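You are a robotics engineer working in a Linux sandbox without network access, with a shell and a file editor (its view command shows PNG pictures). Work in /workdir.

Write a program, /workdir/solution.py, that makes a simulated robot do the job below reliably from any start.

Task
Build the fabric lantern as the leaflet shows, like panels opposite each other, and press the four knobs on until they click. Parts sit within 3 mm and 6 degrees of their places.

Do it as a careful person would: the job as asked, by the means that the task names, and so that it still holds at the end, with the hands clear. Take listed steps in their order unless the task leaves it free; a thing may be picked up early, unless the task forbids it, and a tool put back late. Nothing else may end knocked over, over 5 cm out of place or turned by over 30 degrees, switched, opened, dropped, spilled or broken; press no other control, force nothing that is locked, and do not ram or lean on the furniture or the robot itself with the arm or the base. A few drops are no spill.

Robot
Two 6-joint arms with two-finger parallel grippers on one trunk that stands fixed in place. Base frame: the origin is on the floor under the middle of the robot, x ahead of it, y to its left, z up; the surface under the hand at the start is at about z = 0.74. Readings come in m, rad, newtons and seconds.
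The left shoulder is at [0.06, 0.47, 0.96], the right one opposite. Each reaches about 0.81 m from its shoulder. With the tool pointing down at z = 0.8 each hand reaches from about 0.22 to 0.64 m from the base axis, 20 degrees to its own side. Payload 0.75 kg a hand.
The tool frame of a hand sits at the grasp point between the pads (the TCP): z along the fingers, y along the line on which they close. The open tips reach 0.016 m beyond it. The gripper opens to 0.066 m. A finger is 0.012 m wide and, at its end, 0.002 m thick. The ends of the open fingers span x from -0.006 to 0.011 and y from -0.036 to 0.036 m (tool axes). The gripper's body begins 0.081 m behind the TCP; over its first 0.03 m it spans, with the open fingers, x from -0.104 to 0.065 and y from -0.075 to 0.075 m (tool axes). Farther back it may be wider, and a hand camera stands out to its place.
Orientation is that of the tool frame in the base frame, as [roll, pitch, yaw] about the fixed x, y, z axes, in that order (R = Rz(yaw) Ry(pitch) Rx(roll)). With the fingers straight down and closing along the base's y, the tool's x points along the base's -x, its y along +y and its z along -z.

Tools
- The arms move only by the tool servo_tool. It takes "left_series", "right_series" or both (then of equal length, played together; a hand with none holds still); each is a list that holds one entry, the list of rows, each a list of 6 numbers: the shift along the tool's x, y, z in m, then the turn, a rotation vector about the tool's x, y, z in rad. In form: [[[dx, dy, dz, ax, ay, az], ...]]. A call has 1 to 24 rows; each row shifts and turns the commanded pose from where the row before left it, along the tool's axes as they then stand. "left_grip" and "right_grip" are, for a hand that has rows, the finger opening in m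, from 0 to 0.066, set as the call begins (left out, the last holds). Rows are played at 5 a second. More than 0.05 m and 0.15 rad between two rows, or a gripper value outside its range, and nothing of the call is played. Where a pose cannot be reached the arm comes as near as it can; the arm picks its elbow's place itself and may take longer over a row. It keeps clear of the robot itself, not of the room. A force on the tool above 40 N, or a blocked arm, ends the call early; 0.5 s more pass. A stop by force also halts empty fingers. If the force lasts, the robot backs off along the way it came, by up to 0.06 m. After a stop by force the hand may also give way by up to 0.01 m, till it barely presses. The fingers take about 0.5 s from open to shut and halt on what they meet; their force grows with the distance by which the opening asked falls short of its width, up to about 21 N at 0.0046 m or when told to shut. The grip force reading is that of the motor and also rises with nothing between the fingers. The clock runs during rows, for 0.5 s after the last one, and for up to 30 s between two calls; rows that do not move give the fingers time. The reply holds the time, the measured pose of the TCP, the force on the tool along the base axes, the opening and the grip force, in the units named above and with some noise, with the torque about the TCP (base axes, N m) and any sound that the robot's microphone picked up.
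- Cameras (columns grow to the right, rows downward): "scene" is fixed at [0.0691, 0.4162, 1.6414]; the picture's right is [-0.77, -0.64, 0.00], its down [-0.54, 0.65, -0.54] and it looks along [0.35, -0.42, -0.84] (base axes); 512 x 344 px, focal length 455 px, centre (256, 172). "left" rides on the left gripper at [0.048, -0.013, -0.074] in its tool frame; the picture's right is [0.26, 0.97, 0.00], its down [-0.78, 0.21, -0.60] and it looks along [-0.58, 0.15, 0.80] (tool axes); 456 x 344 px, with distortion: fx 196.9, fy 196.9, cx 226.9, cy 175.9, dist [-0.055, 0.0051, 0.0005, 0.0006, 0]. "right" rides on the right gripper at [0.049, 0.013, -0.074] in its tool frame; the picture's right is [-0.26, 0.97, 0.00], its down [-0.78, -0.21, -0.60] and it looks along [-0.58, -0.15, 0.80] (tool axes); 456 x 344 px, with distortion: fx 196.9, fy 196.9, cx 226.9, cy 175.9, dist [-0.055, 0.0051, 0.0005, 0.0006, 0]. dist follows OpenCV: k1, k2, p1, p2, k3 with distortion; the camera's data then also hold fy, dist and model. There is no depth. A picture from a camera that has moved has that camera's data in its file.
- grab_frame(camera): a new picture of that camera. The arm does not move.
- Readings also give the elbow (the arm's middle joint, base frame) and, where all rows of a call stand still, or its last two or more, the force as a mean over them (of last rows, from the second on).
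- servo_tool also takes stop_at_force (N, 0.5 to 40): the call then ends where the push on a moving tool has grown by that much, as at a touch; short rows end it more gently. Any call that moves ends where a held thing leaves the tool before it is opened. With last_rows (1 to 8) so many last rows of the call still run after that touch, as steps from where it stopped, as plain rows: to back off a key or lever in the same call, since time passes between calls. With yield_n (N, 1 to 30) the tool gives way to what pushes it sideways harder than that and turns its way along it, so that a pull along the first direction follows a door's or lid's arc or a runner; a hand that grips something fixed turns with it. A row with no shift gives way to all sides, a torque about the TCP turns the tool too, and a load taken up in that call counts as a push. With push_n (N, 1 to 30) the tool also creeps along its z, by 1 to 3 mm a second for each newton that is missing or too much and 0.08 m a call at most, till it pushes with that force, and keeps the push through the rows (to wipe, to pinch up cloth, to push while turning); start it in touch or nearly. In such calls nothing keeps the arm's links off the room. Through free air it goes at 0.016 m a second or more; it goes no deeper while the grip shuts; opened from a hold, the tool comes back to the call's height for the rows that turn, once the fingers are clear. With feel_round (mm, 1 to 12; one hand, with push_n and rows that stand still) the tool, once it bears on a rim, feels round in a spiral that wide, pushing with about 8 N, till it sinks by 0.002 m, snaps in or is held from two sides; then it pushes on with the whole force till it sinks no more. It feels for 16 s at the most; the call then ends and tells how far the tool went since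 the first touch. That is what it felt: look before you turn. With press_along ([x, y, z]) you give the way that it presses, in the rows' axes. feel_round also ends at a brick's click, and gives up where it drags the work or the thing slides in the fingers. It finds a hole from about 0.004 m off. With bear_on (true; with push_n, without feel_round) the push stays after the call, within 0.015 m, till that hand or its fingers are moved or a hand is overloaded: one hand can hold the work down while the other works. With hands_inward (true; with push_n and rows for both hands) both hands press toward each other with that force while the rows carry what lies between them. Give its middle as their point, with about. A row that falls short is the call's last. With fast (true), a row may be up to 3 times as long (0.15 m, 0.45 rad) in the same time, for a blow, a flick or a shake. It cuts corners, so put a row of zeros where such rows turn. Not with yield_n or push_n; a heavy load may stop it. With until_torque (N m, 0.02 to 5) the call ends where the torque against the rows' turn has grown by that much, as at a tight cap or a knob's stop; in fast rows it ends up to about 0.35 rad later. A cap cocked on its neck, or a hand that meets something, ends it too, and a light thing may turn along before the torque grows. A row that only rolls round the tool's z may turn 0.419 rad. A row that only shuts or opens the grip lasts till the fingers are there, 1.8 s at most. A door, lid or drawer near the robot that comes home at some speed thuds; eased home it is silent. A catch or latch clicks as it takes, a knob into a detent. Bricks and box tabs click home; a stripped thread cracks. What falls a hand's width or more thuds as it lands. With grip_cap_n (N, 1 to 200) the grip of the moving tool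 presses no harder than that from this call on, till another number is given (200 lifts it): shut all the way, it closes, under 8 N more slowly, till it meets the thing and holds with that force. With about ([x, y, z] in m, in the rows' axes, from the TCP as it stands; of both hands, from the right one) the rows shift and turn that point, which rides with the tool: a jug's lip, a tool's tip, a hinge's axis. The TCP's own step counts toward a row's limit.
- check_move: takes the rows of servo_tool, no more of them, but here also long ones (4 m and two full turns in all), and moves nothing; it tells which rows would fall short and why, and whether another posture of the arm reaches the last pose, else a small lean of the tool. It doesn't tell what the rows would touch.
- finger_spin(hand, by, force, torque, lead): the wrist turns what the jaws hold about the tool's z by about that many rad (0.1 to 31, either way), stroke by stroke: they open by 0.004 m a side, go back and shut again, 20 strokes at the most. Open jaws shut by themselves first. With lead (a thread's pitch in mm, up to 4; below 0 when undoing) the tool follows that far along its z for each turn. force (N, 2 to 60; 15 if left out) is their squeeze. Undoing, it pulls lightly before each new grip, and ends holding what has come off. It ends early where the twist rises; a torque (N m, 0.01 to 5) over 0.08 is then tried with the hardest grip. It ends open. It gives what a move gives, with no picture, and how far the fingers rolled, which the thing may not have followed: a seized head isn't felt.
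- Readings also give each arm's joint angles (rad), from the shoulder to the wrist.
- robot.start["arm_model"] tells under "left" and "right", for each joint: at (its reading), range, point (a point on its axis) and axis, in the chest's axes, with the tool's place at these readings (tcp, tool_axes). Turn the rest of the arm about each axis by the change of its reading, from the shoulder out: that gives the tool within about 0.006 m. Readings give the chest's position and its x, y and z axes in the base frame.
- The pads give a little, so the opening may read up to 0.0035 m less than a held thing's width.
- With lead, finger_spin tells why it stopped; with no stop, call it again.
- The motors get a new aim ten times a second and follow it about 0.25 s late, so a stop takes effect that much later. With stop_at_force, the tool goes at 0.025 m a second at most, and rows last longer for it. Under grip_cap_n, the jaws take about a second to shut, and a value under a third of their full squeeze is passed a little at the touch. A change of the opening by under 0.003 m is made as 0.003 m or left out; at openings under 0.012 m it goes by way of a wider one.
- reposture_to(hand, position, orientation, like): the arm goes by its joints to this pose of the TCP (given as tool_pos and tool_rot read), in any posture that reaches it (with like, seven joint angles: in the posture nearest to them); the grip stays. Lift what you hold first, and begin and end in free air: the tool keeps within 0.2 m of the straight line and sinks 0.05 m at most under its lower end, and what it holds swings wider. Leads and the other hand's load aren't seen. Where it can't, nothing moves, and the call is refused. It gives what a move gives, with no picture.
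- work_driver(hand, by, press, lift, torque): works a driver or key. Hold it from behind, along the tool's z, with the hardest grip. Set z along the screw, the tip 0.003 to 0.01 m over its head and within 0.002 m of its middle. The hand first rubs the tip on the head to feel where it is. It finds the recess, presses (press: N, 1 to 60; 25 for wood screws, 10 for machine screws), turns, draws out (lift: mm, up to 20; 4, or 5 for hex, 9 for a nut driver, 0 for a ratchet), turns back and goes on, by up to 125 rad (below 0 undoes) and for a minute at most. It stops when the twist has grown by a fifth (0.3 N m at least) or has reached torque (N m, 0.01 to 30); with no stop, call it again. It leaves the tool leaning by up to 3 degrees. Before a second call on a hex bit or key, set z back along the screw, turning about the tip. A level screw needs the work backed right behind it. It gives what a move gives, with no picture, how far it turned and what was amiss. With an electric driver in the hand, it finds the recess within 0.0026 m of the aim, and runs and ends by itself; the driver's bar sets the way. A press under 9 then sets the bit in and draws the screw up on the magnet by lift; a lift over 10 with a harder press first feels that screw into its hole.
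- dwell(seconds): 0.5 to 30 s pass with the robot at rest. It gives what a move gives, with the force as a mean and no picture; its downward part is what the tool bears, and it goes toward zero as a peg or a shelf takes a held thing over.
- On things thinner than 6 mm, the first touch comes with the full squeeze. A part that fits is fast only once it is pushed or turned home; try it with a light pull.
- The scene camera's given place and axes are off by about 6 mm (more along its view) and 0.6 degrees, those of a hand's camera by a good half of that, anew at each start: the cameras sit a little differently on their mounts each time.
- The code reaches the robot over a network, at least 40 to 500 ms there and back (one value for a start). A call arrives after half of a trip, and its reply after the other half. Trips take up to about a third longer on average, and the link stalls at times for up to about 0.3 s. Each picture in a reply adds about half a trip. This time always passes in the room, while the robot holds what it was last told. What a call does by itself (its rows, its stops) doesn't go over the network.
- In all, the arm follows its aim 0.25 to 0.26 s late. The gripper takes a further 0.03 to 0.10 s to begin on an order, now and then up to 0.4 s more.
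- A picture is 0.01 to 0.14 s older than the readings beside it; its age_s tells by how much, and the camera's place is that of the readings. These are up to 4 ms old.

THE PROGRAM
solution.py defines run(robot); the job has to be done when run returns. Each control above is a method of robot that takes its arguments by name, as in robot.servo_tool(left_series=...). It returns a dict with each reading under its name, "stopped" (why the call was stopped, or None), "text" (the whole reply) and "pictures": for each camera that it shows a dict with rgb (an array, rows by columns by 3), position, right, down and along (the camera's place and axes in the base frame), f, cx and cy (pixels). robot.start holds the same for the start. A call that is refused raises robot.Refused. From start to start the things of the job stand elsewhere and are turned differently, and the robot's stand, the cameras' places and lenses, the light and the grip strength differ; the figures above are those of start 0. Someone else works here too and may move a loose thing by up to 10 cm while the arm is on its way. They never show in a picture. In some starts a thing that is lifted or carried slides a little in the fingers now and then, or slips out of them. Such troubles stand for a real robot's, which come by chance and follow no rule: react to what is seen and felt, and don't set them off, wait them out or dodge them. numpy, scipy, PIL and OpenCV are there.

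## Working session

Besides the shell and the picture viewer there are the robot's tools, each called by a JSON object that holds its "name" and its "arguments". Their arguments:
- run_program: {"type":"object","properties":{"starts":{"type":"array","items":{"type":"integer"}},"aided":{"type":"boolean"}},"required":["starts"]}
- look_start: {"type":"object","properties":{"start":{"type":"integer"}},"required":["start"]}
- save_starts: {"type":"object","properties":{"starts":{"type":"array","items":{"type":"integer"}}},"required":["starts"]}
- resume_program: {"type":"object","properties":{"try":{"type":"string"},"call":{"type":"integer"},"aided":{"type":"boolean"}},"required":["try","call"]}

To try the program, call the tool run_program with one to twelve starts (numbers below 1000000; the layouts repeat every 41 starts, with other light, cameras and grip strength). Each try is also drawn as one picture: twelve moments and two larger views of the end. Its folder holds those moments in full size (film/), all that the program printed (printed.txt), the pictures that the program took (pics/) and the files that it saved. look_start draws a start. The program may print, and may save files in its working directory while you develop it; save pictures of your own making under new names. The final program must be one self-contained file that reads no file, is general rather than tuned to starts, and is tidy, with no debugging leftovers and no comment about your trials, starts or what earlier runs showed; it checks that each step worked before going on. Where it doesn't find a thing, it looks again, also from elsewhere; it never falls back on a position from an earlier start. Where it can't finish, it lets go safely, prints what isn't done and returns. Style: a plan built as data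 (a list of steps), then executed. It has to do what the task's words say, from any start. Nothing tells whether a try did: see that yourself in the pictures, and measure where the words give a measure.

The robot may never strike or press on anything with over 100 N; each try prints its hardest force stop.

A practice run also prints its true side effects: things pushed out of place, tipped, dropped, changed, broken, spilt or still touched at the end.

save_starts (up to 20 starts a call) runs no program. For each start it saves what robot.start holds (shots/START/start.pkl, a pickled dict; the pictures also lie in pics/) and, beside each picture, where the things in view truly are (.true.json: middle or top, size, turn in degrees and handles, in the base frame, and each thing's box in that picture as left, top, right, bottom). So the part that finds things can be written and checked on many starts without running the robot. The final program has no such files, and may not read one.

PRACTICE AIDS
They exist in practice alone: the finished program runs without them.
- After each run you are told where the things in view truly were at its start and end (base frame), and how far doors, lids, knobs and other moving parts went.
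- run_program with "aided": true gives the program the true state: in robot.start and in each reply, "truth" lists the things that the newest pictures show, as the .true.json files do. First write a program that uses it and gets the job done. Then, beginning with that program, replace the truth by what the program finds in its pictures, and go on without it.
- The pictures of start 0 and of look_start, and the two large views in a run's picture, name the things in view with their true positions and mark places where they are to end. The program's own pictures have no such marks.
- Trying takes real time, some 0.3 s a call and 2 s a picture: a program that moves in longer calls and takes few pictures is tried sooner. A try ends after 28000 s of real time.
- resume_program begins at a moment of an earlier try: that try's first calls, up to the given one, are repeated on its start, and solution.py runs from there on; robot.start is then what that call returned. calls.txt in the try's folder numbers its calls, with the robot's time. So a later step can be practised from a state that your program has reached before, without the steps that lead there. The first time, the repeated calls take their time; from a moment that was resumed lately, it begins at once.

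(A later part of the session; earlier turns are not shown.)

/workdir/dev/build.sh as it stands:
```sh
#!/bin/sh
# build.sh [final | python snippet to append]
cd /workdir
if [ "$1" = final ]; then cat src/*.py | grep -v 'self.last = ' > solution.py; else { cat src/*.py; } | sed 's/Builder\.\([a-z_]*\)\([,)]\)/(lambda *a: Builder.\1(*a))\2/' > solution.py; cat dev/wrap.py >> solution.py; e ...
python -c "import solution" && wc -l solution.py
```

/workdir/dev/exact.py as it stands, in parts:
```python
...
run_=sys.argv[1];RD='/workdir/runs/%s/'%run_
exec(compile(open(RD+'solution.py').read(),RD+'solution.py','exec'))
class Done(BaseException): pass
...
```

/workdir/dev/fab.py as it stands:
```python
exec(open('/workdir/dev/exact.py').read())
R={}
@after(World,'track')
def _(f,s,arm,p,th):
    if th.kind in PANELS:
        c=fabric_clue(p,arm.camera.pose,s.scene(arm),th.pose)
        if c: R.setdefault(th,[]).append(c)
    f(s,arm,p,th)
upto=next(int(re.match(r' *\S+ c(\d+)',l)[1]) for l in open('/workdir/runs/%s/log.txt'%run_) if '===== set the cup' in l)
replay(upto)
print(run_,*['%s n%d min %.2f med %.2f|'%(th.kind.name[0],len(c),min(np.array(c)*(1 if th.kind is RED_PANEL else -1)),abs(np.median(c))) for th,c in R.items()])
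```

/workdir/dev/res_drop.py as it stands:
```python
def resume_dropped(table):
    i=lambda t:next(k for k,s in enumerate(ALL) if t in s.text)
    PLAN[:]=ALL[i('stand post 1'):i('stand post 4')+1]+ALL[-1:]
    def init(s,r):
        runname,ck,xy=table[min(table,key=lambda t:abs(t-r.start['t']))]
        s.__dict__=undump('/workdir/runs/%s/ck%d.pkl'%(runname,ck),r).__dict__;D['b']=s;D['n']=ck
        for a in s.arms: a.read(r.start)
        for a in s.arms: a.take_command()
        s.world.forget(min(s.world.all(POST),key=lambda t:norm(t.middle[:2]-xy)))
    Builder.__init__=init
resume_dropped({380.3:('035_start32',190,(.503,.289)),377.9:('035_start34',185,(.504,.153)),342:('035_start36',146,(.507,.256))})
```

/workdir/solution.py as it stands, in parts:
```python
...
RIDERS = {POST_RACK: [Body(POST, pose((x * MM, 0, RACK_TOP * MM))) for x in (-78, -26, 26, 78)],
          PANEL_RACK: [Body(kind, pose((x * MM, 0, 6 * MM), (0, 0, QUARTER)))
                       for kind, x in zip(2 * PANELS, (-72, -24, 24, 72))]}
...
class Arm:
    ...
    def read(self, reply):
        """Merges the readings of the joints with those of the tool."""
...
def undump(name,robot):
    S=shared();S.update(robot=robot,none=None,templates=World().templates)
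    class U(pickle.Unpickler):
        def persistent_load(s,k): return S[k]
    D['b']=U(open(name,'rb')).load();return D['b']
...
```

```bash
cd /workdir; export OMP_NUM_THREADS=1 OPENBLAS_NUM_THREADS=1; python - <<'EOF'
s=open('dev/exact.py').read()
s=s.replace("open(RD+'solution.py').read(),","open(RD+'solution.py').read().replace('in {rider for rider, _ in RIDERS.get(kind, ())}:','in sorted({rider for rider, _ in RIDERS.get(kind, ())},key=lambda k:k.name,reverse=%s):'%bool(sys.argv[2:])),")
open('dev/exact.py','w').write(s)
EOF
ls runs | grep -E '^(043|040|038)_' | xargs -P2 -I{} sh -c 'o=$(python dev/fab.py {} 2>&1); case "$o" in *DIVERGED*) o=$(python dev/fab.py {} 1 2>&1);; esac; echo "$o" | tail -1'
```

```text
038_start191 r n6 min 0.90 med 0.96| c n2 min 0.80 med 0.85| c n5 min 0.59 med 0.70| r n4 min 0.87 med 0.91|
038_start190 c n3 min 0.42 med 0.69| r n11 min 0.82 med 0.91| c n2 min 0.57 med 0.58| r n2 min 0.89 med 0.90|
038_start192 r n5 min 0.87 med 0.93| c n3 min 0.78 med 0.79| c n5 min 0.21 med 0.71| r n4 min 0.91 med 0.96|
038_start195 c n4 min 0.65 med 0.82| c n4 min 0.73 med 0.82| r n4 min 0.89 med 0.94| r n3 min 0.86 med 0.89|
038_start198 c n2 min 0.64 med 0.66| r n1 min 0.95 med 0.95| r n2 min 0.84 med 0.84| c n2 min 0.61 med 0.63|
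038_start197 c n10 min 0.54 med 0.78| c n8 min 0.63 med 0.81| r n6 min 0.87 med 0.95| r n11 min 0.86 med 0.98|
038_start199 r n8 min 0.90 med 0.93| c n5 min 0.60 med 0.68| r n2 min 0.87 med 0.89| c n3 min 0.51 med 0.83|
038_start200 c n8 min 0.11 med 0.15| r n6 min 0.87 med 0.95| r n5 min 0.82 med 0.88| c n4 min 0.07 med 0.25|
038_start201 r n6 min 0.80 med 0.87| c n2 min 0.62 med 0.69| r n2 min 0.92 med 0.94| c n2 min 0.76 med 0.81|
038_start203 r n3 min 0.91 med 0.95| c n3 min 0.66 med 0.71| r n5 min 0.91 med 0.94| c n2 min 0.74 med 0.77|
038_start202 r n5 min 0.87 med 0.95| c n4 min 0.51 med 0.70| c n4 min 0.66 med 0.84| r n4 min 0.89 med 0.95|
038_start204 c n4 min 0.66 med 0.80| r n7 min 0.68 med 0.91| c n3 min 0.73 med 0.74| r n3 min 0.94 med 1.00|
040_start200 r n5 min 0.98 med 0.99| c n4 min 0.37 med 0.73| r n3 min 0.98 med 0.98| c n3 min 0.52 med 0.64|
040_start1005 r n3 min 0.99 med 1.00| c n3 min 0.81 med 0.85| r n3 min 0.89 med 0.92| c n6 min 0.69 med 0.85|
040_start205 c n3 min 0.83 med 0.85| r n3 min 0.95 med 0.97| r n4 min 0.95 med 0.98| c n2 min 0.80 med 0.84|
040_start206 c n3 min 0.72 med 0.72| r n3 min 0.76 med 0.82| r n5 min 0.73 med 0.95| c n2 min 0.82 med 0.85|
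040_start208 r n3 min 0.53 med 0.90| c n2 min 0.72 med 0.78| c n3 min 0.53 med 0.63| r n2 min 0.91 med 0.92|
040_start207 c n2 min 0.55 med 0.64| r n2 min 0.98 med 0.99| c n2 min 0.86 med 0.90| r n3 min 0.93 med 0.94|
040_start210 c n5 min 0.69 med 0.87| r n1 min 0.94 med 0.94| r n5 min 0.91 med 0.94| c n2 min 0.81 med 0.84|
040_start209 r n3 min 0.88 med 0.89| c n5 min 0.71 med 0.75| r n6 min 0.92 med 0.95| c n2 min 0.76 med 0.77|
040_start211 c n3 min 0.32 med 0.42| r n2 min 0.95 med 0.97| r n4 min 0.85 med 0.89| c n3 min 0.46 med 0.50|
040_start212 r n3 min 0.85 med 0.99| c n3 min 0.52 med 0.57| r n3 min 0.89 med 0.90| c n2 min 0.76 med 0.80|
040_start214 c n2 min 0.69 med 0.73| r n3 min 0.96 med 1.00| r n3 min 0.91 med 0.94| c n2 min 0.86 med 0.86|
040_start213 c n2 min 0.54 med 0.58| r n3 min 0.82 med 0.98| c n4 min 0.75 med 0.82| r n4 min 0.95 med 0.97|
043_start227 c n3 min 0.55 med 0.59| r n2 min 0.94 med 0.95| c n3 min 0.40 med 0.58| r n2 min 0.91 med 0.95|
043_start228 r n7 min 0.86 med 0.90| c n5 min 0.65 med 0.81| c n3 min 0.69 med 0.83| r n2 min 0.91 med 0.94|
043_start233 r n3 min 0.93 med 0.99| c n4 min 0.80 med 0.81| r n5 min 0.81 med 0.90| c n3 min 0.68 med 0.76|
043_start236 c n2 min 0.80 med 0.82| r n1 min 1.00 med 1.00| c n2 min 0.73 med 0.82| r n1 min 0.97 med 0.97|
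043_start234 c n4 min 0.59 med 0.65| r n4 min 0.86 med 0.91| r n3 min 0.89 med 0.91| c n2 min 0.79 med 0.80|
043_start237 c n5 min 0.64 med 0.81| r n6 min 0.90 med 0.95| r n4 min 0.82 med 0.93| c n5 min 0.81 med 0.86|
```

```bash
cd /workdir; grep -H ' 380.3 s' runs/035_start32/calls.txt; grep -H ' 377.9 s' runs/035_start34/calls.txt; grep -H -E ' 34[12]\.. s' runs/035_start36/calls.txt; for r in 036_start32 036_start34 037_start36; do echo $r; grep -E '=====|socket:' runs/$r/log.txt | cut -c1-100; done; dev/build.sh "Thing.close_looks=0
$(cat dev/res_drop.py)"
```

```text
runs/035_start36/calls.txt:156 342.3 s servo_tool
036_start32
   2.6 c2  ===== find all parts
  55.0 c28  ===== lay the base between the arms
 215.3 c99  ===== set the cup into the base
 247.4 c120  ===== set the candle into the cup
 287.6 c143  ===== clear the space around the base
 325.6 c158  ===== stand post 1 in its socket
stand post 1 in its socket: the post slipped out of the fingers
 411.9 c206  ===== stand post 2 in its socket
 459.5 c232  ===== stand post 3 in its socket
 525.4 c268  ===== stand post 4 in its socket
 585.5 c309  ===== take the hands away
036_start34
   2.7 c2  ===== find all parts
  71.5 c39  ===== lay the base between the arms
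 202.1 c98  ===== set the cup into the base
 238.9 c121  ===== set the candle into the cup
 281.5 c144  ===== clear the space around the base
 334.7 c176  ===== stand post 1 in its socket
stand post 1 in its socket: the post slipped out of the fingers
 466.0 c245  ===== stand post 2 in its socket
 519.8 c276  ===== stand post 3 in its socket
 566.7 c301  ===== stand post 4 in its socket
 606.1 c326  ===== take the hands away
037_start36
 344.3 c148  ===== stand post 1 in its socket
 536.5 c242  ===== stand post 2 in its socket
 617.1 c287  ===== stand post 3 in its socket
 659.3 c309  ===== stand post 4 in its socket
 698.5 c332  ===== take the hands away
2435 solution.py
```

{"name": "resume_program", "arguments": {"try": "035_start36", "call": 156, "aided": true}}

```text
start 36: the program ran to its end; ended at 344 s after 2 calls; force stops 0; side effects: none; picture: runs/049_start36/film.png
truly, at the start (base frame, m): lantern base middle [0.447, -0.033, 0.752], turned 174.0 degrees; battery candle middle [0.453, 0.101, 0.769], turned 151.0 degrees; grooved post middle [0.549, 0.351, 0.835], turned 156.0 degrees; red lantern panel middle [0.45, -0.25, 0.815], turned 8.0 degrees; grooved post middle [0.528, 0.303, 0.835], turned 66.0 degrees; cream lantern panel middle [0.456, -0.291, 0.815], turned 8.0 degrees; grooved post middle [0.507, 0.256, 0.835], turned 66.0 degrees; red lantern panel middle [0.462, -0.339, 0.815], turned 8.0 degrees; grooved post middle [0.486, 0.208, 0.835], turned 156.0 degrees; cream lantern panel middle [0.47, -0.393, 0.815], turned 8.0 degrees; lantern top frame middle [0.309, 0.285, 0.768], turned -179.0 degrees; red knob middle [0.301, 0.093, 0.749], turned -34.0 degrees; red knob middle [0.386, -0.157, 0.749],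 turned -152.0 degrees; red knob middle [0.342, 0.154, 0.749], turned -75.0 degrees; red knob middle [0.274, 0.039, 0.749], turned -158.0 degrees; panel block middle [0.46, -0.318, 0.752], turned -82.0 degrees
truly, at the end (base frame, m): lantern base middle [0.287, -0.07, 0.752], turned -159.0 degrees; brass candle cup middle [0.286, -0.07, 0.767], turned -152.0 degrees; battery candle middle [0.287, -0.07, 0.79], turned 100.0 degrees; grooved post middle [0.549, 0.351, 0.835], turned 156.0 degrees; red lantern panel middle [0.45, -0.25, 0.815], turned 8.0 degrees; grooved post middle [0.528, 0.303, 0.835], turned 66.0 degrees; cream lantern panel middle [0.456, -0.291, 0.815], turned 8.0 degrees; grooved post middle [0.477, 0.252, 0.773], turned 57.0 degrees; red lantern panel middle [0.462, -0.339, 0.815], turned 8.0 degrees; grooved post middle [0.487, 0.207, 0.836], turned 156.0 degrees; cream lantern panel middle [0.47, -0.393, 0.815], turned 8.0 degrees; lantern top frame middle [0.309, 0.285, 0.768], turned -179.0 degrees; red knob middle [0.301, 0.093, 0.749], turned -34.0 degrees; red knob middle [0.293, -0.357, 0.749], turned -172.0 degrees; red knob middle [0.342, 0.154, 0.749], turned -75.0 degrees; red knob middle [0.292, -0.282, 0.749], turned -118.0 degrees
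```

```bash
cd /workdir; r=$(ls runs | tail -1); echo $r; grep -E '=====|>seize|>examine|>set_aside|>insert|socket:|grooves:|>scan|Error|FOUND' runs/$r/log.txt | cut -c1-110
```

```text
049_start36
 344.3 c148  ===== stand post 1 in its socket
 344.3 c148   >scan 
    log('=====',step.text);dump(b,'ck%d.pkl'%D['n']);return _co(b,step)
AttributeError: 'Picture' object has no attribute 'distortion'
```

```bash
cd /workdir; sed -i 's/for a in s.arms: a.take_command()/for a in s.arms: a.take_command();a.picture=Picture(a.photograph(),a.table_colour)/' dev/res_drop.py; dev/build.sh "Thing.close_looks=0
$(cat dev/res_drop.py)"; python - <<'EOF'
import solution as S, pickle
b=S.undump('/workdir/runs/035_start36/ck146.pkl',None);c=S.undump('/workdir/runs/048_start227/ck137.pkl',None)
for x,y in((b,c),(b.world,c.world),(b.arms[0],c.arms[0]),(b.world.things[0],c.world.things[0])): print(set(y.__dict__)-set(x.__dict__))
print(b.world.unseen.shape,c.world.unseen.shape)
EOF
```

```text
2435 solution.py
set()
set()
{'table_colour'}
{'close_looks'}
(1078,) (1078,)
```

{"name": "resume_program", "arguments": {"try": "035_start36", "call": 156, "aided": true}}

```text
start 36: the program ran to its end; ended at 344 s after 2 calls; force stops 0; side effects: none; picture: runs/050_start36/film.png
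truly, at the start (base frame, m): lantern base middle [0.447, -0.033, 0.752], turned 174.0 degrees; battery candle middle [0.453, 0.101, 0.769], turned 151.0 degrees; grooved post middle [0.549, 0.351, 0.835], turned 156.0 degrees; red lantern panel middle [0.45, -0.25, 0.815], turned 8.0 degrees; grooved post middle [0.528, 0.303, 0.835], turned 66.0 degrees; cream lantern panel middle [0.456, -0.291, 0.815], turned 8.0 degrees; grooved post middle [0.507, 0.256, 0.835], turned 66.0 degrees; red lantern panel middle [0.462, -0.339, 0.815], turned 8.0 degrees; grooved post middle [0.486, 0.208, 0.835], turned 156.0 degrees; cream lantern panel middle [0.47, -0.393, 0.815], turned 8.0 degrees; lantern top frame middle [0.309, 0.285, 0.768], turned -179.0 degrees; red knob middle [0.301, 0.093, 0.749], turned -34.0 degrees; red knob middle [0.386, -0.157, 0.749], turned -152.0 degrees; red knob middle [0.342, 0.154, 0.749], turned -75.0 degrees; red knob middle [0.274, 0.039, 0.749], turned -158.0 degrees; panel block middle [0.46, -0.318, 0.752], turned -82.0 degrees
truly, at the end (base frame, m): lantern base middle [0.287, -0.07, 0.752], turned -159.0 degrees; brass candle cup middle [0.286, -0.07, 0.767], turned -152.0 degrees; battery candle middle [0.287, -0.07, 0.79], turned 100.0 degrees; grooved post middle [0.549, 0.351, 0.835], turned 156.0 degrees; red lantern panel middle [0.45, -0.25, 0.815], turned 8.0 degrees; grooved post middle [0.528, 0.303, 0.835], turned 66.0 degrees; cream lantern panel middle [0.456, -0.291, 0.815], turned 8.0 degrees; grooved post middle [0.477, 0.252, 0.773], turned 57.0 degrees; red lantern panel middle [0.462, -0.339, 0.815], turned 8.0 degrees; grooved post middle [0.487, 0.207, 0.836], turned 156.0 degrees; cream lantern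 panel middle [0.47, -0.393, 0.815], turned 8.0 degrees; lantern top frame middle [0.309, 0.285, 0.768], turned -179.0 degrees; red knob middle [0.301, 0.093, 0.749], turned -34.0 degrees; red knob middle [0.293, -0.357, 0.749], turned -172.0 degrees; red knob middle [0.342, 0.154, 0.749], turned -75.0 degrees; red knob middle [0.292, -0.282, 0.749], turned -118.0 degrees
```

```bash
cd /workdir; r=$(ls runs | tail -1); echo $r; grep -E '=====|>seize|>examine|>set_aside|>insert|socket:|grooves:|>scan|Error|FOUND' runs/$r/log.txt | cut -c1-110
```

```text
050_start36
AttributeError: 'Arm' object has no attribute 'table_colour'
```

```bash
cd /workdir; sed -i "s#a.take_command();a.picture=#a.take_command();a.table_colour=colour_of_table(pickle.load(open('/workdir/runs/%s/rec2.pkl'%runname,'rb'))[0][0][2]['pictures'][a.name]);a.picture=#" dev/res_drop.py; dev/build.sh "Thing.close_looks=0
$(cat dev/res_drop.py)"
```

```text
2435 solution.py
```

{"name": "resume_program", "arguments": {"try": "035_start36", "call": 156, "aided": true}}

```text
start 36: the program ran to its end; ended at 758 s after 206 calls; force stops 0; side effects: none; picture: runs/051_start36/film.png
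truly, at the start (base frame, m): lantern base middle [0.447, -0.033, 0.752], turned 174.0 degrees; battery candle middle [0.453, 0.101, 0.769], turned 151.0 degrees; grooved post middle [0.549, 0.351, 0.835], turned 156.0 degrees; red lantern panel middle [0.45, -0.25, 0.815], turned 8.0 degrees; grooved post middle [0.528, 0.303, 0.835], turned 66.0 degrees; cream lantern panel middle [0.456, -0.291, 0.815], turned 8.0 degrees; grooved post middle [0.507, 0.256, 0.835], turned 66.0 degrees; red lantern panel middle [0.462, -0.339, 0.815], turned 8.0 degrees; grooved post middle [0.486, 0.208, 0.835], turned 156.0 degrees; cream lantern panel middle [0.47, -0.393, 0.815], turned 8.0 degrees; lantern top frame middle [0.309, 0.285, 0.768], turned -179.0 degrees; red knob middle [0.301, 0.093, 0.749], turned -34.0 degrees; red knob middle [0.386, -0.157, 0.749], turned -152.0 degrees; red knob middle [0.342, 0.154, 0.749], turned -75.0 degrees; red knob middle [0.274, 0.039, 0.749], turned -158.0 degrees; panel block middle [0.46, -0.318, 0.752], turned -82.0 degrees
truly, at the end (base frame, m): lantern base middle [0.287, -0.07, 0.752], turned -159.0 degrees; brass candle cup middle [0.286, -0.07, 0.767], turned -152.0 degrees; battery candle middle [0.287, -0.07, 0.79], turned 100.0 degrees; grooved post middle [0.316, -0.006, 0.835], turned -160.0 degrees; red lantern panel middle [0.45, -0.25, 0.815], turned 8.0 degrees; grooved post middle [0.223, -0.041, 0.835], turned -69.0 degrees; cream lantern panel middle [0.456, -0.291, 0.815], turned 8.0 degrees; grooved post middle [0.258, -0.135, 0.835], turned 20.0 degrees; red lantern panel middle [0.462, -0.339, 0.815], turned 8.0 degrees; grooved post middle [0.352, -0.099, 0.835], turned 111.0 degrees; cream lantern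 panel middle [0.47, -0.393, 0.815], turned 8.0 degrees; lantern top frame middle [0.309, 0.285, 0.768], turned -179.0 degrees; red knob middle [0.301, 0.093, 0.749], turned -34.0 degrees; red knob middle [0.293, -0.357, 0.749], turned -172.0 degrees; red knob middle [0.342, 0.154, 0.749], turned -75.0 degrees; red knob middle [0.292, -0.282, 0.749], turned -118.0 degrees
```

```bash
cd /workdir; r=$(ls runs | tail -1); echo $r; grep -E '=====|>seize|>examine|>set_aside|>insert|socket:|grooves:|>scan|Error|FOUND' runs/$r/log.txt | cut -c1-110
```

```text
051_start36
 344.8 c150  ===== stand post 1 in its socket
 344.8 c150   >scan 
 348.5 c152   >scan 
 353.3 c154   >scan 
 357.9 c156   >scan 
 361.6 c158   >scan 
 365.4 c160   >scan 
 371.1 c162   >scan 
 374.2 c164   >scan 
 379.7 c166   >scan 
 382.8 c168    FOUND post[482. 251. 773.] tilt 90
 382.8 c168   >examine  post[482. 251. 773.]
 388.5 c170   >examine  post[482. 251. 773.]
 392.3 c172   >examine  post[481. 251. 773.]
 397.3 c174   >examine  post[481. 251. 773.]
 401.7 c176   >examine  post[481. 251. 773.]
 406.5 c178   >set_aside  post[481. 251. 773.] post[ 50. -50.  24.]
 406.5 c178    >seize  post[481. 251. 773.] left cost 12.3 lean 66 goal [226. -42. 764.]
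 441.3 c188    >insert  post[224. -42. 867.] base[291. -71. 752.]  
 505.9 c228   >seize  post[226. -42. 836.] right cost 0.2 lean 0 goal [ 262. -136.  764.]
 528.4 c236   >insert  post[ 264. -136.  865.] base[291. -72. 752.]  
 561.2 c256  ===== stand post 2 in its socket
 561.2 c256   >seize  post[490. 207. 836.] left cost 1.2 lean 25 goal [ 355. -100.  764.]
 590.6 c267   >insert  post[ 349. -100.  863.] base[291. -71. 752.]  
 632.6 c294  ===== stand post 3 in its socket
 632.6 c294   >seize  post[532. 302. 836.] left cost 0.4 lean 0 goal [226. -42. 764.]
 662.5 c305   >insert  post[225. -43. 866.] base[291. -71. 752.]  
 685.5 c321   >examine  post[226. -42. 836.]
 694.0 c324  ===== stand post 4 in its socket
 694.0 c324   >seize  post[553. 350. 835.] left cost 0.4 lean 0 goal [320.  -7. 764.]
 716.2 c333   >insert  post[321.  -5. 867.] base[291. -71. 752.]  
 744.0 c349  ===== take the hands away
```

```bash
cd /workdir; cp -r src dev/src_052; dev/build.sh final; awk 'length>120' solution.py | wc -l; python -m pyflakes solution.py 2>&1 | head; grep -n -E 'open\(|pickle|truth|imwrite|self\.last|print\(' solution.py; diff -r dev/src_046 src | grep -c '^[<>]'
```

```text
2287 solution.py
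0
python3.13: No module named pyflakes
2276:            print(f"{step.text}: {trouble}")
2285:            print("Not done: " + "; ".join(left.text for left in PLAN[number:-1]))
2287:    print("The lantern is built.")
49
```

{"name": "run_program", "arguments": {"starts": [246,247,248,249,250,251,252,253,254,255,256,310]}}

```text
start 246: the program ran to its end; ended at 1208 s after 686 calls; force stops 0; side effects: none; picture: runs/052_start246/film.png
truly, at the start (base frame, m): lantern base middle [0.305, -0.101, 0.752], turned -2.0 degrees; brass candle cup middle [0.335, 0.053, 0.75], turned 78.0 degrees; battery candle middle [0.493, -0.084, 0.769], turned 92.0 degrees; grooved post middle [0.518, 0.323, 0.835], turned 174.0 degrees; red lantern panel middle [0.44, -0.256, 0.815], turned -16.0 degrees; grooved post middle [0.513, 0.271, 0.835], turned 84.0 degrees; cream lantern panel middle [0.429, -0.296, 0.815], turned -16.0 degrees; grooved post middle [0.507, 0.22, 0.835], turned 84.0 degrees; red lantern panel middle [0.416, -0.342, 0.815], turned -16.0 degrees; grooved post middle [0.502, 0.168, 0.835], turned 174.0 degrees; cream lantern panel middle [0.401, -0.394, 0.815], turned -16.0 degrees; lantern top frame middle [0.291, 0.261, 0.768], turned -20.0 degrees; red knob middle [0.261, 0.048, 0.749], turned -30.0 degrees; red knob middle [0.412, 0.026, 0.749], turned -135.0 degrees; red knob middle [0.538, -0.03, 0.749], turned -31.0 degrees; red knob middle [0.246, -0.252, 0.749], turned -173.0 degrees
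truly, at the end (base frame, m): lantern base middle [0.285, -0.063, 0.752], turned 22.0 degrees; brass candle cup middle [0.285, -0.063, 0.767], turned 44.0 degrees; battery candle middle [0.285, -0.063, 0.79], turned 131.0 degrees; grooved post middle [0.35, -0.09, 0.835], turned 112.0 degrees; red lantern panel middle [0.267, -0.016, 0.833], turned 22.0 degrees; cream lantern panel middle [0.331, -0.043, 0.833], turned 112.0 degrees; grooved post middle [0.22, -0.035, 0.835], turned -67.0 degrees; red lantern panel middle [0.304, -0.109, 0.833], turned 22.0 degrees; lantern top frame middle [0.285, -0.062, 0.932], turned -158.0 degrees; red knob middle [0.35, -0.09, 0.923], turned 73.0 degrees; red knob middle [0.313, 0.003, 0.923], turned 146.0 degrees; red knob middle [0.258, -0.128, 0.923], turned -4.0 degrees; red knob middle [0.22, -0.035, 0.923], turned -40.0 degrees; panel block middle [0.421, -0.322, 0.752], turned -106.0 degrees; post block middle [0.51, 0.246, 0.752], turned -96.0 degrees
set the candle into the cup: the candle is not as it was seen
The lantern is built.

start 247: the program ran to its end; ended at 1203 s after 620 calls; force stops 0; side effects: none; picture: runs/052_start247/film.png
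truly, at the start (base frame, m): lantern base middle [0.573, -0.004, 0.752], turned -155.0 degrees; brass candle cup middle [0.342, -0.186, 0.75], turned -90.0 degrees; battery candle middle [0.393, -0.363, 0.769], turned -171.0 degrees; grooved post middle [0.596, 0.301, 0.835], turned -178.0 degrees; red lantern panel middle [0.539, -0.262, 0.815], turned 4.0 degrees; grooved post middle [0.598, 0.249, 0.835], turned 92.0 degrees; cream lantern panel middle [0.541, -0.304, 0.815], turned 4.0 degrees; grooved post middle [0.6, 0.197, 0.835], turned 92.0 degrees; red lantern panel middle [0.545, -0.352, 0.815], turned 4.0 degrees; grooved post middle [0.602, 0.145, 0.835], turned -178.0 degrees; cream lantern panel middle [0.548, -0.406, 0.815], turned 4.0 degrees; lantern top frame middle [0.44, 0.257, 0.768], turned -20.0 degrees; red knob middle [0.442, 0.048, 0.749], turned -119.0 degrees; red knob middle [0.437, -0.053, 0.749], turned 135.0 degrees; red knob middle [0.595, -0.192, 0.749], turned -137.0 degrees; red knob middle [0.429, 0.13, 0.749], turned -138.0 degrees
truly, at the end (base frame, m): lantern base middle [0.348, -0.069, 0.752], turned -153.0 degrees; grooved post middle [0.371, -0.002, 0.835], turned -154.0 degrees; red lantern panel middle [0.326, -0.024, 0.833], turned 26.0 degrees; grooved post middle [0.281, -0.046, 0.835], turned -64.0 degrees; cream lantern panel middle [0.393, -0.047, 0.833], turned 117.0 degrees; grooved post middle [0.326, -0.136, 0.835], turned 27.0 degrees; red lantern panel middle [0.37, -0.114, 0.833], turned 27.0 degrees; grooved post middle [0.415, -0.091, 0.835], turned 116.0 degrees; cream lantern panel middle [0.303, -0.091, 0.833], turned 117.0 degrees; lantern top frame middle [0.348, -0.069, 0.932], turned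 -154.0 degrees; red knob middle [0.281, -0.046, 0.923], turned -131.0 degrees; red knob middle [0.415, -0.091, 0.923], turned 174.0 degrees; red knob middle [0.326, -0.136, 0.923], turned -173.0 degrees; red knob middle [0.371, -0.002, 0.923], turned -151.0 degrees; panel block middle [0.543, -0.331, 0.752], turned -86.0 degrees
The lantern is built.

start 248: the program ran to its end; ended at 1039 s after 566 calls; force stops 0; side effects: none; picture: runs/052_start248/film.png
truly, at the start (base frame, m): lantern base middle [0.439, -0.079, 0.752], turned -96.0 degrees; brass candle cup middle [0.335, -0.245, 0.75], turned -40.0 degrees; battery candle middle [0.463, 0.061, 0.769], turned -67.0 degrees; grooved post middle [0.492, 0.34, 0.835], turned 175.0 degrees; red lantern panel middle [0.505, -0.264, 0.815], turned -23.0 degrees; grooved post middle [0.487, 0.288, 0.835], turned 85.0 degrees; cream lantern panel middle [0.489, -0.302, 0.815], turned -23.0 degrees; grooved post middle [0.483, 0.236, 0.835], turned 85.0 degrees; red lantern panel middle [0.471, -0.347, 0.815], turned -23.0 degrees; grooved post middle [0.479, 0.185, 0.835], turned 175.0 degrees; cream lantern panel middle [0.45, -0.397, 0.815], turned -23.0 degrees; lantern top frame middle [0.343, 0.265, 0.768], turned 98.0 degrees; red knob middle [0.268, -0.088, 0.749], turned 69.0 degrees; red knob middle [0.33, 0.008, 0.749], turned 72.0 degrees; red knob middle [0.304, 0.06, 0.749], turned 112.0 degrees; red knob middle [0.417, 0.127, 0.749], turned -89.0 degrees
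truly, at the end (base frame, m): lantern base middle [0.281, -0.071, 0.752], turned -68.0 degrees; grooved post middle [0.347, -0.099, 0.835], turned 112.0 degrees; red lantern panel middle [0.263, -0.024, 0.833], turned 22.0 degrees; grooved post middle [0.253, -0.136, 0.836], turned 21.0 degrees; cream lantern panel middle [0.328, -0.053, 0.833], turned 112.0 degrees; grooved post middle [0.216, -0.043, 0.835], turned -68.0 degrees; red lantern panel middle [0.3, -0.118, 0.833], turned 22.0 degrees; grooved post middle [0.309, -0.006, 0.835], turned -158.0 degrees; cream lantern panel middle [0.235, -0.09, 0.833], turned 112.0 degrees; lantern top frame middle [0.281, -0.071, 0.932], turned -159.0 degrees; red knob middle [0.309, -0.006, 0.923], turned 84.0 degrees; red knob middle [0.253, -0.136, 0.923], turned 100.0 degrees; red knob middle [0.216, -0.043, 0.923], turned -145.0 degrees; panel block middle [0.479, -0.327, 0.752], turned -113.0 degrees; post block middle [0.485, 0.262, 0.752], turned -95.0 degrees
The lantern is built.

start 249: the program ran to its end; ended at 1146 s after 576 calls; force stops 0; side effects: none; picture: runs/052_start249/film.png
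truly, at the start (base frame, m): lantern base middle [0.311, -0.286, 0.752], turned 9.0 degrees; brass candle cup middle [0.522, -0.069, 0.75], turned 32.0 degrees; battery candle middle [0.606, 0.076, 0.769], turned 21.0 degrees; grooved post middle [0.567, 0.379, 0.835], turned -168.0 degrees; red lantern panel middle [0.558, -0.185, 0.815], turned -29.0 degrees; grooved post middle [0.578, 0.328, 0.835], turned 102.0 degrees; cream lantern panel middle [0.538, -0.222, 0.815], turned -29.0 degrees; grooved post middle [0.588, 0.277, 0.835], turned 102.0 degrees; red lantern panel middle [0.515, -0.264, 0.815], turned -29.0 degrees; grooved post middle [0.598, 0.226, 0.835], turned -168.0 degrees; cream lantern panel middle [0.488, -0.311, 0.815], turned -29.0 degrees; lantern top frame middle [0.489, 0.06, 0.768], turned 92.0 degrees; red knob middle [0.469, 0.215, 0.749], turned -141.0 degrees; red knob middle [0.367, 0.046, 0.749], turned -74.0 degrees; red knob middle [0.36, 0.102, 0.749], turned 68.0 degrees; red knob middle [0.432, 0.367, 0.749], turned -69.0 degrees
truly, at the end (base frame, m): lantern base middle [0.299, -0.072, 0.752], turned 22.0 degrees; grooved post middle [0.326, -0.007, 0.836], turned -158.0 degrees; red lantern panel middle [0.28, -0.026, 0.833], turned 22.0 degrees; grooved post middle [0.234, -0.045, 0.835], turned -68.0 degrees; cream lantern panel middle [0.346, -0.054, 0.833], turned 112.0 degrees; grooved post middle [0.272, -0.138, 0.836], turned 22.0 degrees; red lantern panel middle [0.318, -0.119, 0.833], turned 22.0 degrees; grooved post middle [0.365, -0.1, 0.835], turned 112.0 degrees; cream lantern panel middle [0.253, -0.091, 0.833], turned 112.0 degrees; lantern top frame middle [0.299, -0.072, 0.932], turned 22.0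 degrees; red knob middle [0.326, -0.007, 0.923], turned -178.0 degrees; red knob middle [0.365, -0.1, 0.923], turned 11.0 degrees; red knob middle [0.234, -0.045, 0.923], turned 51.0 degrees; red knob middle [0.272, -0.138, 0.923], turned 56.0 degrees
The lantern is built.

start 250: the program ran to its end; ended at 1252 s after 634 calls; force stops 0; side effects: none; picture: runs/052_start250/film.png
truly, at the start (base frame, m): lantern base middle [0.506, -0.028, 0.752], turned 104.0 degrees; brass candle cup middle [0.362, -0.092, 0.75], turned 8.0 degrees; battery candle middle [0.241, -0.029, 0.769], turned -20.0 degrees; grooved post middle [0.54, 0.309, 0.835], turned 171.0 degrees; red lantern panel middle [0.481, -0.29, 0.815], turned 8.0 degrees; grooved post middle [0.532, 0.258, 0.835], turned 81.0 degrees; cream lantern panel middle [0.487, -0.332, 0.815], turned 8.0 degrees; grooved post middle [0.523, 0.206, 0.835], turned 81.0 degrees; red lantern panel middle [0.493, -0.379, 0.815], turned 8.0 degrees; grooved post middle [0.514, 0.155, 0.835], turned 171.0 degrees; cream lantern panel middle [0.501, -0.433, 0.815], turned 8.0 degrees; lantern top frame middle [0.309, 0.165, 0.768], turned 73.0 degrees; red knob middle [0.317, -0.029, 0.749], turned 123.0 degrees; red knob middle [0.304, -0.088, 0.749], turned -49.0 degrees; red knob middle [0.482, -0.143, 0.749], turned 93.0 degrees; red knob middle [0.444, 0.096, 0.749], turned -167.0 degrees
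truly, at the end (base frame, m): lantern base middle [0.289, -0.072, 0.752], turned 111.0 degrees; grooved post middle [0.354, -0.101, 0.835], turned 111.0 degrees; red lantern panel middle [0.27, -0.025, 0.833], turned 21.0 degrees; grooved post middle [0.261, -0.137, 0.835], turned 21.0 degrees; cream lantern panel middle [0.336, -0.054, 0.833], turned 111.0 degrees; grooved post middle [0.224, -0.043, 0.835], turned -70.0 degrees; red lantern panel middle [0.307, -0.119, 0.833], turned 21.0 degrees; grooved post middle [0.318, -0.007, 0.835], turned -159.0 degrees; cream lantern panel middle [0.243, -0.09, 0.833], turned 111.0 degrees; lantern top frame middle [0.289, -0.072, 0.932], turned -159.0 degrees; red knob middle [0.318, -0.007, 0.923], turned 107.0 degrees; red knob middle [0.261, -0.137, 0.923], turned 0.0 degrees; red knob middle [0.354, -0.101, 0.923], turned 121.0 degrees; red knob middle [0.224, -0.043, 0.923], turned 178.0 degrees; panel block middle [0.491, -0.359, 0.752], turned -82.0 degrees
lay the base between the arms: the candle is not as it was seen
The lantern is built.

start 251: the program ran to its end; ended at 1112 s after 627 calls; force stops 0; side effects: none; picture: runs/052_start251/film.png
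truly, at the start (base frame, m): lantern base middle [0.523, -0.056, 0.752], turned -33.0 degrees; brass candle cup middle [0.455, -0.554, 0.75], turned 87.0 degrees; battery candle middle [0.286, -0.132, 0.769], turned 151.0 degrees; grooved post middle [0.577, 0.261, 0.835], turned -170.0 degrees; red lantern panel middle [0.452, -0.291, 0.815], turned 1.0 degrees; grooved post middle [0.586, 0.209, 0.835], turned 100.0 degrees; cream lantern panel middle [0.453, -0.333, 0.815], turned 1.0 degrees; grooved post middle [0.595, 0.158, 0.835], turned 100.0 degrees; red lantern panel middle [0.454, -0.381, 0.815], turned 1.0 degrees; grooved post middle [0.605, 0.107, 0.835], turned -170.0 degrees; cream lantern panel middle [0.455, -0.435, 0.815], turned 1.0 degrees; lantern top frame middle [0.437, 0.303, 0.768], turned 13.0 degrees; red knob middle [0.373, 0.057, 0.749], turned -74.0 degrees; red knob middle [0.398, -0.105, 0.749], turned 159.0 degrees; red knob middle [0.273, 0.163, 0.749], turned -140.0 degrees; red knob middle [0.574, -0.226, 0.749], turned -129.0 degrees
truly, at the end (base frame, m): lantern base middle [0.292, -0.066, 0.752], turned 23.0 degrees; brass candle cup middle [0.291, -0.066, 0.767], turned 142.0 degrees; battery candle middle [0.291, -0.066, 0.79], turned -162.0 degrees; grooved post middle [0.318, -0.001, 0.835], turned -158.0 degrees; red lantern panel middle [0.272, -0.02, 0.833], turned 22.0 degrees; grooved post middle [0.226, -0.039, 0.836], turned -68.0 degrees; cream lantern panel middle [0.338, -0.047, 0.833], turned 113.0 degrees; grooved post middle [0.264, -0.131, 0.835], turned 22.0 degrees; red lantern panel middle [0.311, -0.112, 0.833], turned 22.0 degrees; grooved post middle [0.357, -0.093, 0.836], turned 112.0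 degrees; cream lantern panel middle [0.246, -0.085, 0.833], turned 112.0 degrees; lantern top frame middle [0.292, -0.066, 0.932], turned -157.0 degrees; red knob middle [0.318, -0.001, 0.923], turned -86.0 degrees; red knob middle [0.357, -0.093, 0.923], turned -150.0 degrees; red knob middle [0.226, -0.039, 0.923], turned 38.0 degrees; red knob middle [0.264, -0.131, 0.923], turned -72.0 degrees
set the cup into the base: the cup is not as it was seen
The lantern is built.

start 252: the program ran to its end; ended at 1402 s after 677 calls; force stops 0; side effects: none; picture: runs/052_start252/film.png
truly, at the start (base frame, m): lantern base middle [0.474, -0.084, 0.752], turned -94.0 degrees; brass candle cup middle [0.346, -0.135, 0.75], turned -128.0 degrees; battery candle middle [0.42, 0.041, 0.769], turned -103.0 degrees; grooved post middle [0.571, 0.307, 0.835], turned -169.0 degrees; red lantern panel middle [0.528, -0.25, 0.815], turned -34.0 degrees; grooved post middle [0.581, 0.256, 0.835], turned 101.0 degrees; cream lantern panel middle [0.505, -0.284, 0.815], turned -34.0 degrees; grooved post middle [0.59, 0.205, 0.835], turned 101.0 degrees; red lantern panel middle [0.478, -0.324, 0.815], turned -34.0 degrees; grooved post middle [0.6, 0.154, 0.835], turned -169.0 degrees; cream lantern panel middle [0.447, -0.369, 0.815], turned -34.0 degrees; lantern top frame middle [0.394, 0.205, 0.768], turned -145.0 degrees; red knob middle [0.281, -0.051, 0.749], turned -16.0 degrees; red knob middle [0.472, 0.055, 0.749], turned -171.0 degrees; red knob middle [0.554, 0.017, 0.749], turned 1.0 degrees; red knob middle [0.607, -0.058, 0.749], turned -129.0 degrees
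truly, at the end (base frame, m): lantern base middle [0.294, -0.063, 0.752], turned -67.0 degrees; grooved post middle [0.32, 0.003, 0.835], turned -157.0 degrees; red lantern panel middle [0.274, -0.017, 0.833], turned 23.0 degrees; grooved post middle [0.228, -0.037, 0.835], turned -67.0 degrees; cream lantern panel middle [0.34, -0.043, 0.833], turned 113.0 degrees; grooved post middle [0.268, -0.128, 0.835], turned 21.0 degrees; red lantern panel middle [0.314, -0.109, 0.833], turned 23.0 degrees; grooved post middle [0.36, -0.089, 0.835], turned 114.0 degrees; cream lantern panel middle [0.248, -0.082, 0.833], turned 113.0 degrees; lantern top frame middle [0.294, -0.063, 0.932], turned -157.0 degrees; red knob middle [0.36, -0.089, 0.923], turned 61.0 degrees; red knob middle [0.268, -0.128, 0.923], turned 168.0 degrees; red knob middle [0.32, 0.003, 0.923], turned -11.0 degrees; red knob middle [0.228, -0.037, 0.923], turned -133.0 degrees; panel block middle [0.49, -0.307, 0.752], turned -124.0 degrees
find all parts: no candle was found
find all parts: no candle was found
find all parts: no candle was found
The lantern is built.

start 253: the program ran to its end; ended at 1318 s after 594 calls; force stops 0; side effects: none; picture: runs/052_start253/film.png
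truly, at the start (base frame, m): lantern base middle [0.45, -0.047, 0.752], turned -65.0 degrees; brass candle cup middle [0.348, 0.101, 0.75], turned -134.0 degrees; battery candle middle [0.301, -0.015, 0.769], turned 13.0 degrees; grooved post middle [0.516, 0.334, 0.835], turned -167.0 degrees; red lantern panel middle [0.402, -0.23, 0.815], turned -31.0 degrees; grooved post middle [0.528, 0.283, 0.835], turned 103.0 degrees; cream lantern panel middle [0.38, -0.266, 0.815], turned -31.0 degrees; grooved post middle [0.539, 0.232, 0.835], turned 103.0 degrees; red lantern panel middle [0.356, -0.308, 0.815], turned -31.0 degrees; grooved post middle [0.551, 0.181, 0.835], turned -167.0 degrees; cream lantern panel middle [0.328, -0.354, 0.815], turned -31.0 degrees; lantern top frame middle [0.301, 0.337, 0.768], turned -72.0 degrees; red knob middle [0.262, -0.073, 0.749], turned 111.0 degrees; red knob middle [0.45, 0.12, 0.749], turned 106.0 degrees; red knob middle [0.213, 0.17, 0.749], turned 142.0 degrees; red knob middle [0.518, 0.085, 0.749], turned -3.0 degrees
truly, at the end (base frame, m): lantern base middle [0.29, -0.068, 0.752], turned -69.0 degrees; grooved post middle [0.318, -0.003, 0.835], turned -160.0 degrees; red lantern panel middle [0.272, -0.021, 0.833], turned 21.0 degrees; grooved post middle [0.225, -0.039, 0.836], turned -70.0 degrees; cream lantern panel middle [0.337, -0.05, 0.833], turned 111.0 degrees; grooved post middle [0.261, -0.132, 0.835], turned 21.0 degrees; red lantern panel middle [0.308, -0.115, 0.833], turned 21.0 degrees; grooved post middle [0.354, -0.097, 0.836], turned 111.0 degrees; cream lantern panel middle [0.243, -0.086, 0.833], turned 111.0 degrees; lantern top frame middle [0.29, -0.068, 0.932], turned 21.0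 degrees; red knob middle [0.354, -0.097, 0.923], turned 174.0 degrees; red knob middle [0.318, -0.003, 0.923], turned 84.0 degrees; red knob middle [0.225, -0.039, 0.923], turned -114.0 degrees; red knob middle [0.261, -0.132, 0.923], turned -34.0 degrees; panel block middle [0.366, -0.29, 0.752], turned -121.0 degrees
The lantern is built.

start 254: the program ran to its end; ended at 1418 s after 735 calls; force stops 0; side effects: none; picture: runs/052_start254/film.png
truly, at the start (base frame, m): lantern base middle [0.39, -0.084, 0.752], turned -95.0 degrees; brass candle cup middle [0.521, -0.127, 0.75], turned -58.0 degrees; battery candle middle [0.249, -0.197, 0.769], turned 15.0 degrees; grooved post middle [0.501, 0.296, 0.835], turned 172.0 degrees; red lantern panel middle [0.329, -0.291, 0.815], turned -4.0 degrees; grooved post middle [0.494, 0.244, 0.835], turned 82.0 degrees; cream lantern panel middle [0.326, -0.332, 0.815], turned -4.0 degrees; grooved post middle [0.487, 0.193, 0.835], turned 82.0 degrees; red lantern panel middle [0.323, -0.38, 0.815], turned -4.0 degrees; grooved post middle [0.48, 0.141, 0.835], turned 172.0 degrees; cream lantern panel middle [0.319, -0.434, 0.815], turned -4.0 degrees; lantern top frame middle [0.278, 0.272, 0.768], turned -80.0 degrees; red knob middle [0.338, -0.193, 0.749], turned -39.0 degrees; red knob middle [0.239, -0.037, 0.749], turned -141.0 degrees; red knob middle [0.262, 0.019, 0.749], turned -139.0 degrees; red knob middle [0.43, 0.07, 0.749], turned 23.0 degrees
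truly, at the end (base frame, m): lantern base middle [0.293, -0.07, 0.752], turned -69.0 degrees; grooved post middle [0.358, -0.099, 0.835], turned 111.0 degrees; red lantern panel middle [0.275, -0.023, 0.833], turned 21.0 degrees; grooved post middle [0.265, -0.135, 0.835], turned 21.0 degrees; cream lantern panel middle [0.34, -0.053, 0.833], turned 111.0 degrees; grooved post middle [0.229, -0.041, 0.835], turned -70.0 degrees; red lantern panel middle [0.311, -0.117, 0.833], turned 21.0 degrees; grooved post middle [0.322, -0.005, 0.835], turned -159.0 degrees; cream lantern panel middle [0.247, -0.088, 0.833], turned 111.0 degrees; lantern top frame middle [0.293, -0.07, 0.932], turned 21.0 degrees; red knob middle [0.265, -0.135, 0.923], turned -45.0 degrees; red knob middle [0.358, -0.099, 0.923], turned -13.0 degrees; red knob middle [0.322, -0.005, 0.923], turned -41.0 degrees; red knob middle [0.229, -0.041, 0.923], turned 3.0 degrees; panel block middle [0.324, -0.359, 0.752], turned -94.0 degrees; post block middle [0.491, 0.219, 0.752], turned -98.0 degrees
clear the space around the base: the knob is not as it was seen
The lantern is built.

start 255: the program ran to its end; ended at 1516 s after 666 calls; force stops 0; side effects: none; picture: runs/052_start255/film.png
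truly, at the start (base frame, m): lantern base middle [0.363, -0.075, 0.752], turned 149.0 degrees; brass candle cup middle [0.228, -0.22, 0.75], turned 106.0 degrees; battery candle middle [0.257, 0.106, 0.769], turned 99.0 degrees; grooved post middle [0.491, 0.346, 0.835], turned 177.0 degrees; red lantern panel middle [0.379, -0.251, 0.815], turned -13.0 degrees; grooved post middle [0.488, 0.294, 0.835], turned 87.0 degrees; cream lantern panel middle [0.37, -0.292, 0.815], turned -13.0 degrees; grooved post middle [0.485, 0.242, 0.835], turned 87.0 degrees; red lantern panel middle [0.359, -0.339, 0.815], turned -13.0 degrees; grooved post middle [0.483, 0.19, 0.835], turned 177.0 degrees; cream lantern panel middle [0.347, -0.392, 0.815], turned -13.0 degrees; lantern top frame middle [0.24, 0.237, 0.768], turned 104.0 degrees; red knob middle [0.427, 0.096, 0.749], turned -143.0 degrees; red knob middle [0.497, 0.067, 0.749], turned 48.0 degrees; panel block middle [0.364, -0.319, 0.752], turned -103.0 degrees; leaflet middle [0.684, -0.142, 0.873], turned -93.0 degrees
truly, at the end (base frame, m): lantern base middle [0.289, -0.067, 0.752], turned 112.0 degrees; battery candle middle [0.288, -0.066, 0.79], turned 180.0 degrees; grooved post middle [0.354, -0.095, 0.836], turned 112.0 degrees; red lantern panel middle [0.27, -0.021, 0.833], turned 22.0 degrees; grooved post middle [0.261, -0.132, 0.835], turned 22.0 degrees; cream lantern panel middle [0.335, -0.048, 0.833], turned 112.0 degrees; grooved post middle [0.223, -0.039, 0.836], turned -68.0 degrees; red lantern panel middle [0.307, -0.114, 0.833], turned 22.0 degrees; grooved post middle [0.317, -0.002, 0.835], turned -159.0 degrees; cream lantern panel middle [0.242, -0.086, 0.833], turned 112.0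 degrees; lantern top frame middle [0.289, -0.067, 0.932], turned -158.0 degrees; red knob middle [0.317, -0.002, 0.923], turned -154.0 degrees; red knob middle [0.223, -0.039, 0.923], turned 172.0 degrees; red knob middle [0.261, -0.132, 0.923], turned 9.0 degrees; red knob middle [0.354, -0.095, 0.923], turned -55.0 degrees; panel block middle [0.364, -0.319, 0.752], turned -103.0 degrees
set the cup into the base: the cup is not as it was seen
lay the top frame on the pins: the top frame slipped out of the fingers
The lantern is built.

start 256: the program ran to its end; ended at 1270 s after 656 calls; force stops 0; side effects: none; picture: runs/052_start256/film.png
truly, at the start (base frame, m): lantern base middle [0.361, -0.003, 0.752], turned -92.0 degrees; brass candle cup middle [0.326, -0.257, 0.75], turned 3.0 degrees; battery candle middle [0.288, -0.383, 0.769], turned 123.0 degrees; grooved post middle [0.478, 0.328, 0.835], turned -178.0 degrees; red lantern panel middle [0.454, -0.253, 0.815], turned 8.0 degrees; grooved post middle [0.479, 0.276, 0.835], turned 92.0 degrees; cream lantern panel middle [0.46, -0.294, 0.815], turned 8.0 degrees; grooved post middle [0.481, 0.224, 0.835], turned 92.0 degrees; red lantern panel middle [0.467, -0.341, 0.815], turned 8.0 degrees; grooved post middle [0.483, 0.173, 0.835], turned -178.0 degrees; cream lantern panel middle [0.475, -0.395, 0.815], turned 8.0 degrees; lantern top frame middle [0.34, 0.227, 0.768], turned 4.0 degrees; red knob middle [0.404, 0.108, 0.749], turned -74.0 degrees; red knob middle [0.237, -0.239, 0.749], turned 73.0 degrees; red knob middle [0.565, -0.038, 0.749], turned -111.0 degrees; red knob middle [0.544, 0.048, 0.749], turned -172.0 degrees
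truly, at the end (base frame, m): lantern base middle [0.296, -0.07, 0.752], turned -65.0 degrees; brass candle cup middle [0.297, -0.071, 0.767], turned -69.0 degrees; battery candle middle [0.296, -0.071, 0.79], turned 144.0 degrees; grooved post middle [0.321, -0.004, 0.835], turned -155.0 degrees; red lantern panel middle [0.276, -0.025, 0.833], turned 25.0 degrees; grooved post middle [0.23, -0.046, 0.835], turned -65.0 degrees; cream lantern panel middle [0.342, -0.049, 0.833], turned 115.0 degrees; grooved post middle [0.272, -0.137, 0.835], turned 25.0 degrees; red lantern panel middle [0.318, -0.116, 0.833], turned 25.0 degrees; grooved post middle [0.363, -0.095, 0.835], turned 115.0 degrees; cream lantern panel middle [0.251, -0.092, 0.833], turned 115.0 degrees; lantern top frame middle [0.297, -0.07, 0.932], turned -155.0 degrees; red knob middle [0.321, -0.004, 0.923], turned -85.0 degrees; red knob middle [0.363, -0.095, 0.923], turned -158.0 degrees; red knob middle [0.272, -0.137, 0.923], turned -88.0 degrees; red knob middle [0.23, -0.046, 0.923], turned 156.0 degrees
The lantern is built.

start 310: the program ran to its end; ended at 1090 s after 605 calls; force stops 0; side effects: none; picture: runs/052_start310/film.png
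truly, at the start (base frame, m): lantern base middle [0.433, 0.077, 0.752], turned -67.0 degrees; brass candle cup middle [0.618, -0.235, 0.75], turned 81.0 degrees; battery candle middle [0.437, -0.104, 0.769], turned 113.0 degrees; grooved post middle [0.589, 0.211, 0.835], turned -168.0 degrees; red lantern panel middle [0.449, -0.205, 0.815], turned 23.0 degrees; grooved post middle [0.6, 0.16, 0.835], turned 102.0 degrees; cream lantern panel middle [0.465, -0.244, 0.815], turned 23.0 degrees; grooved post middle [0.611, 0.11, 0.835], turned 102.0 degrees; red lantern panel middle [0.484, -0.288, 0.815], turned 23.0 degrees; grooved post middle [0.622, 0.059, 0.835], turned -168.0 degrees; cream lantern panel middle [0.505, -0.338, 0.815], turned 23.0 degrees; lantern top frame middle [0.439, 0.284, 0.768], turned 71.0 degrees; red knob middle [0.329, -0.13, 0.749], turned -111.0 degrees; red knob middle [0.552, -0.109, 0.749], turned -84.0 degrees; red knob middle [0.555, 0.353, 0.749], turned 162.0 degrees; red knob middle [0.31, -0.026, 0.749], turned -62.0 degrees
truly, at the end (base frame, m): lantern base middle [0.359, -0.062, 0.752], turned -59.0 degrees; grooved post middle [0.376, 0.007, 0.835], turned -149.0 degrees; red lantern panel middle [0.332, -0.019, 0.833], turned 31.0 degrees; grooved post middle [0.29, -0.045, 0.835], turned -59.0 degrees; cream lantern panel middle [0.316, -0.088, 0.833], turned 121.0 degrees; grooved post middle [0.341, -0.131, 0.835], turned 31.0 degrees; red lantern panel middle [0.384, -0.105, 0.833], turned 31.0 degrees; grooved post middle [0.427, -0.079, 0.835], turned 121.0 degrees; cream lantern panel middle [0.401, -0.036, 0.833], turned 121.0 degrees; lantern top frame middle [0.359, -0.062, 0.932], turned -149.0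 degrees; red knob middle [0.341, -0.131, 0.923], turned -92.0 degrees; red knob middle [0.29, -0.045, 0.923], turned 18.0 degrees; red knob middle [0.376, 0.007, 0.923], turned 128.0 degrees; red knob middle [0.427, -0.079, 0.923], turned -143.0 degrees; panel block middle [0.476, -0.269, 0.752], turned -67.0 degrees
The lantern is built.
```

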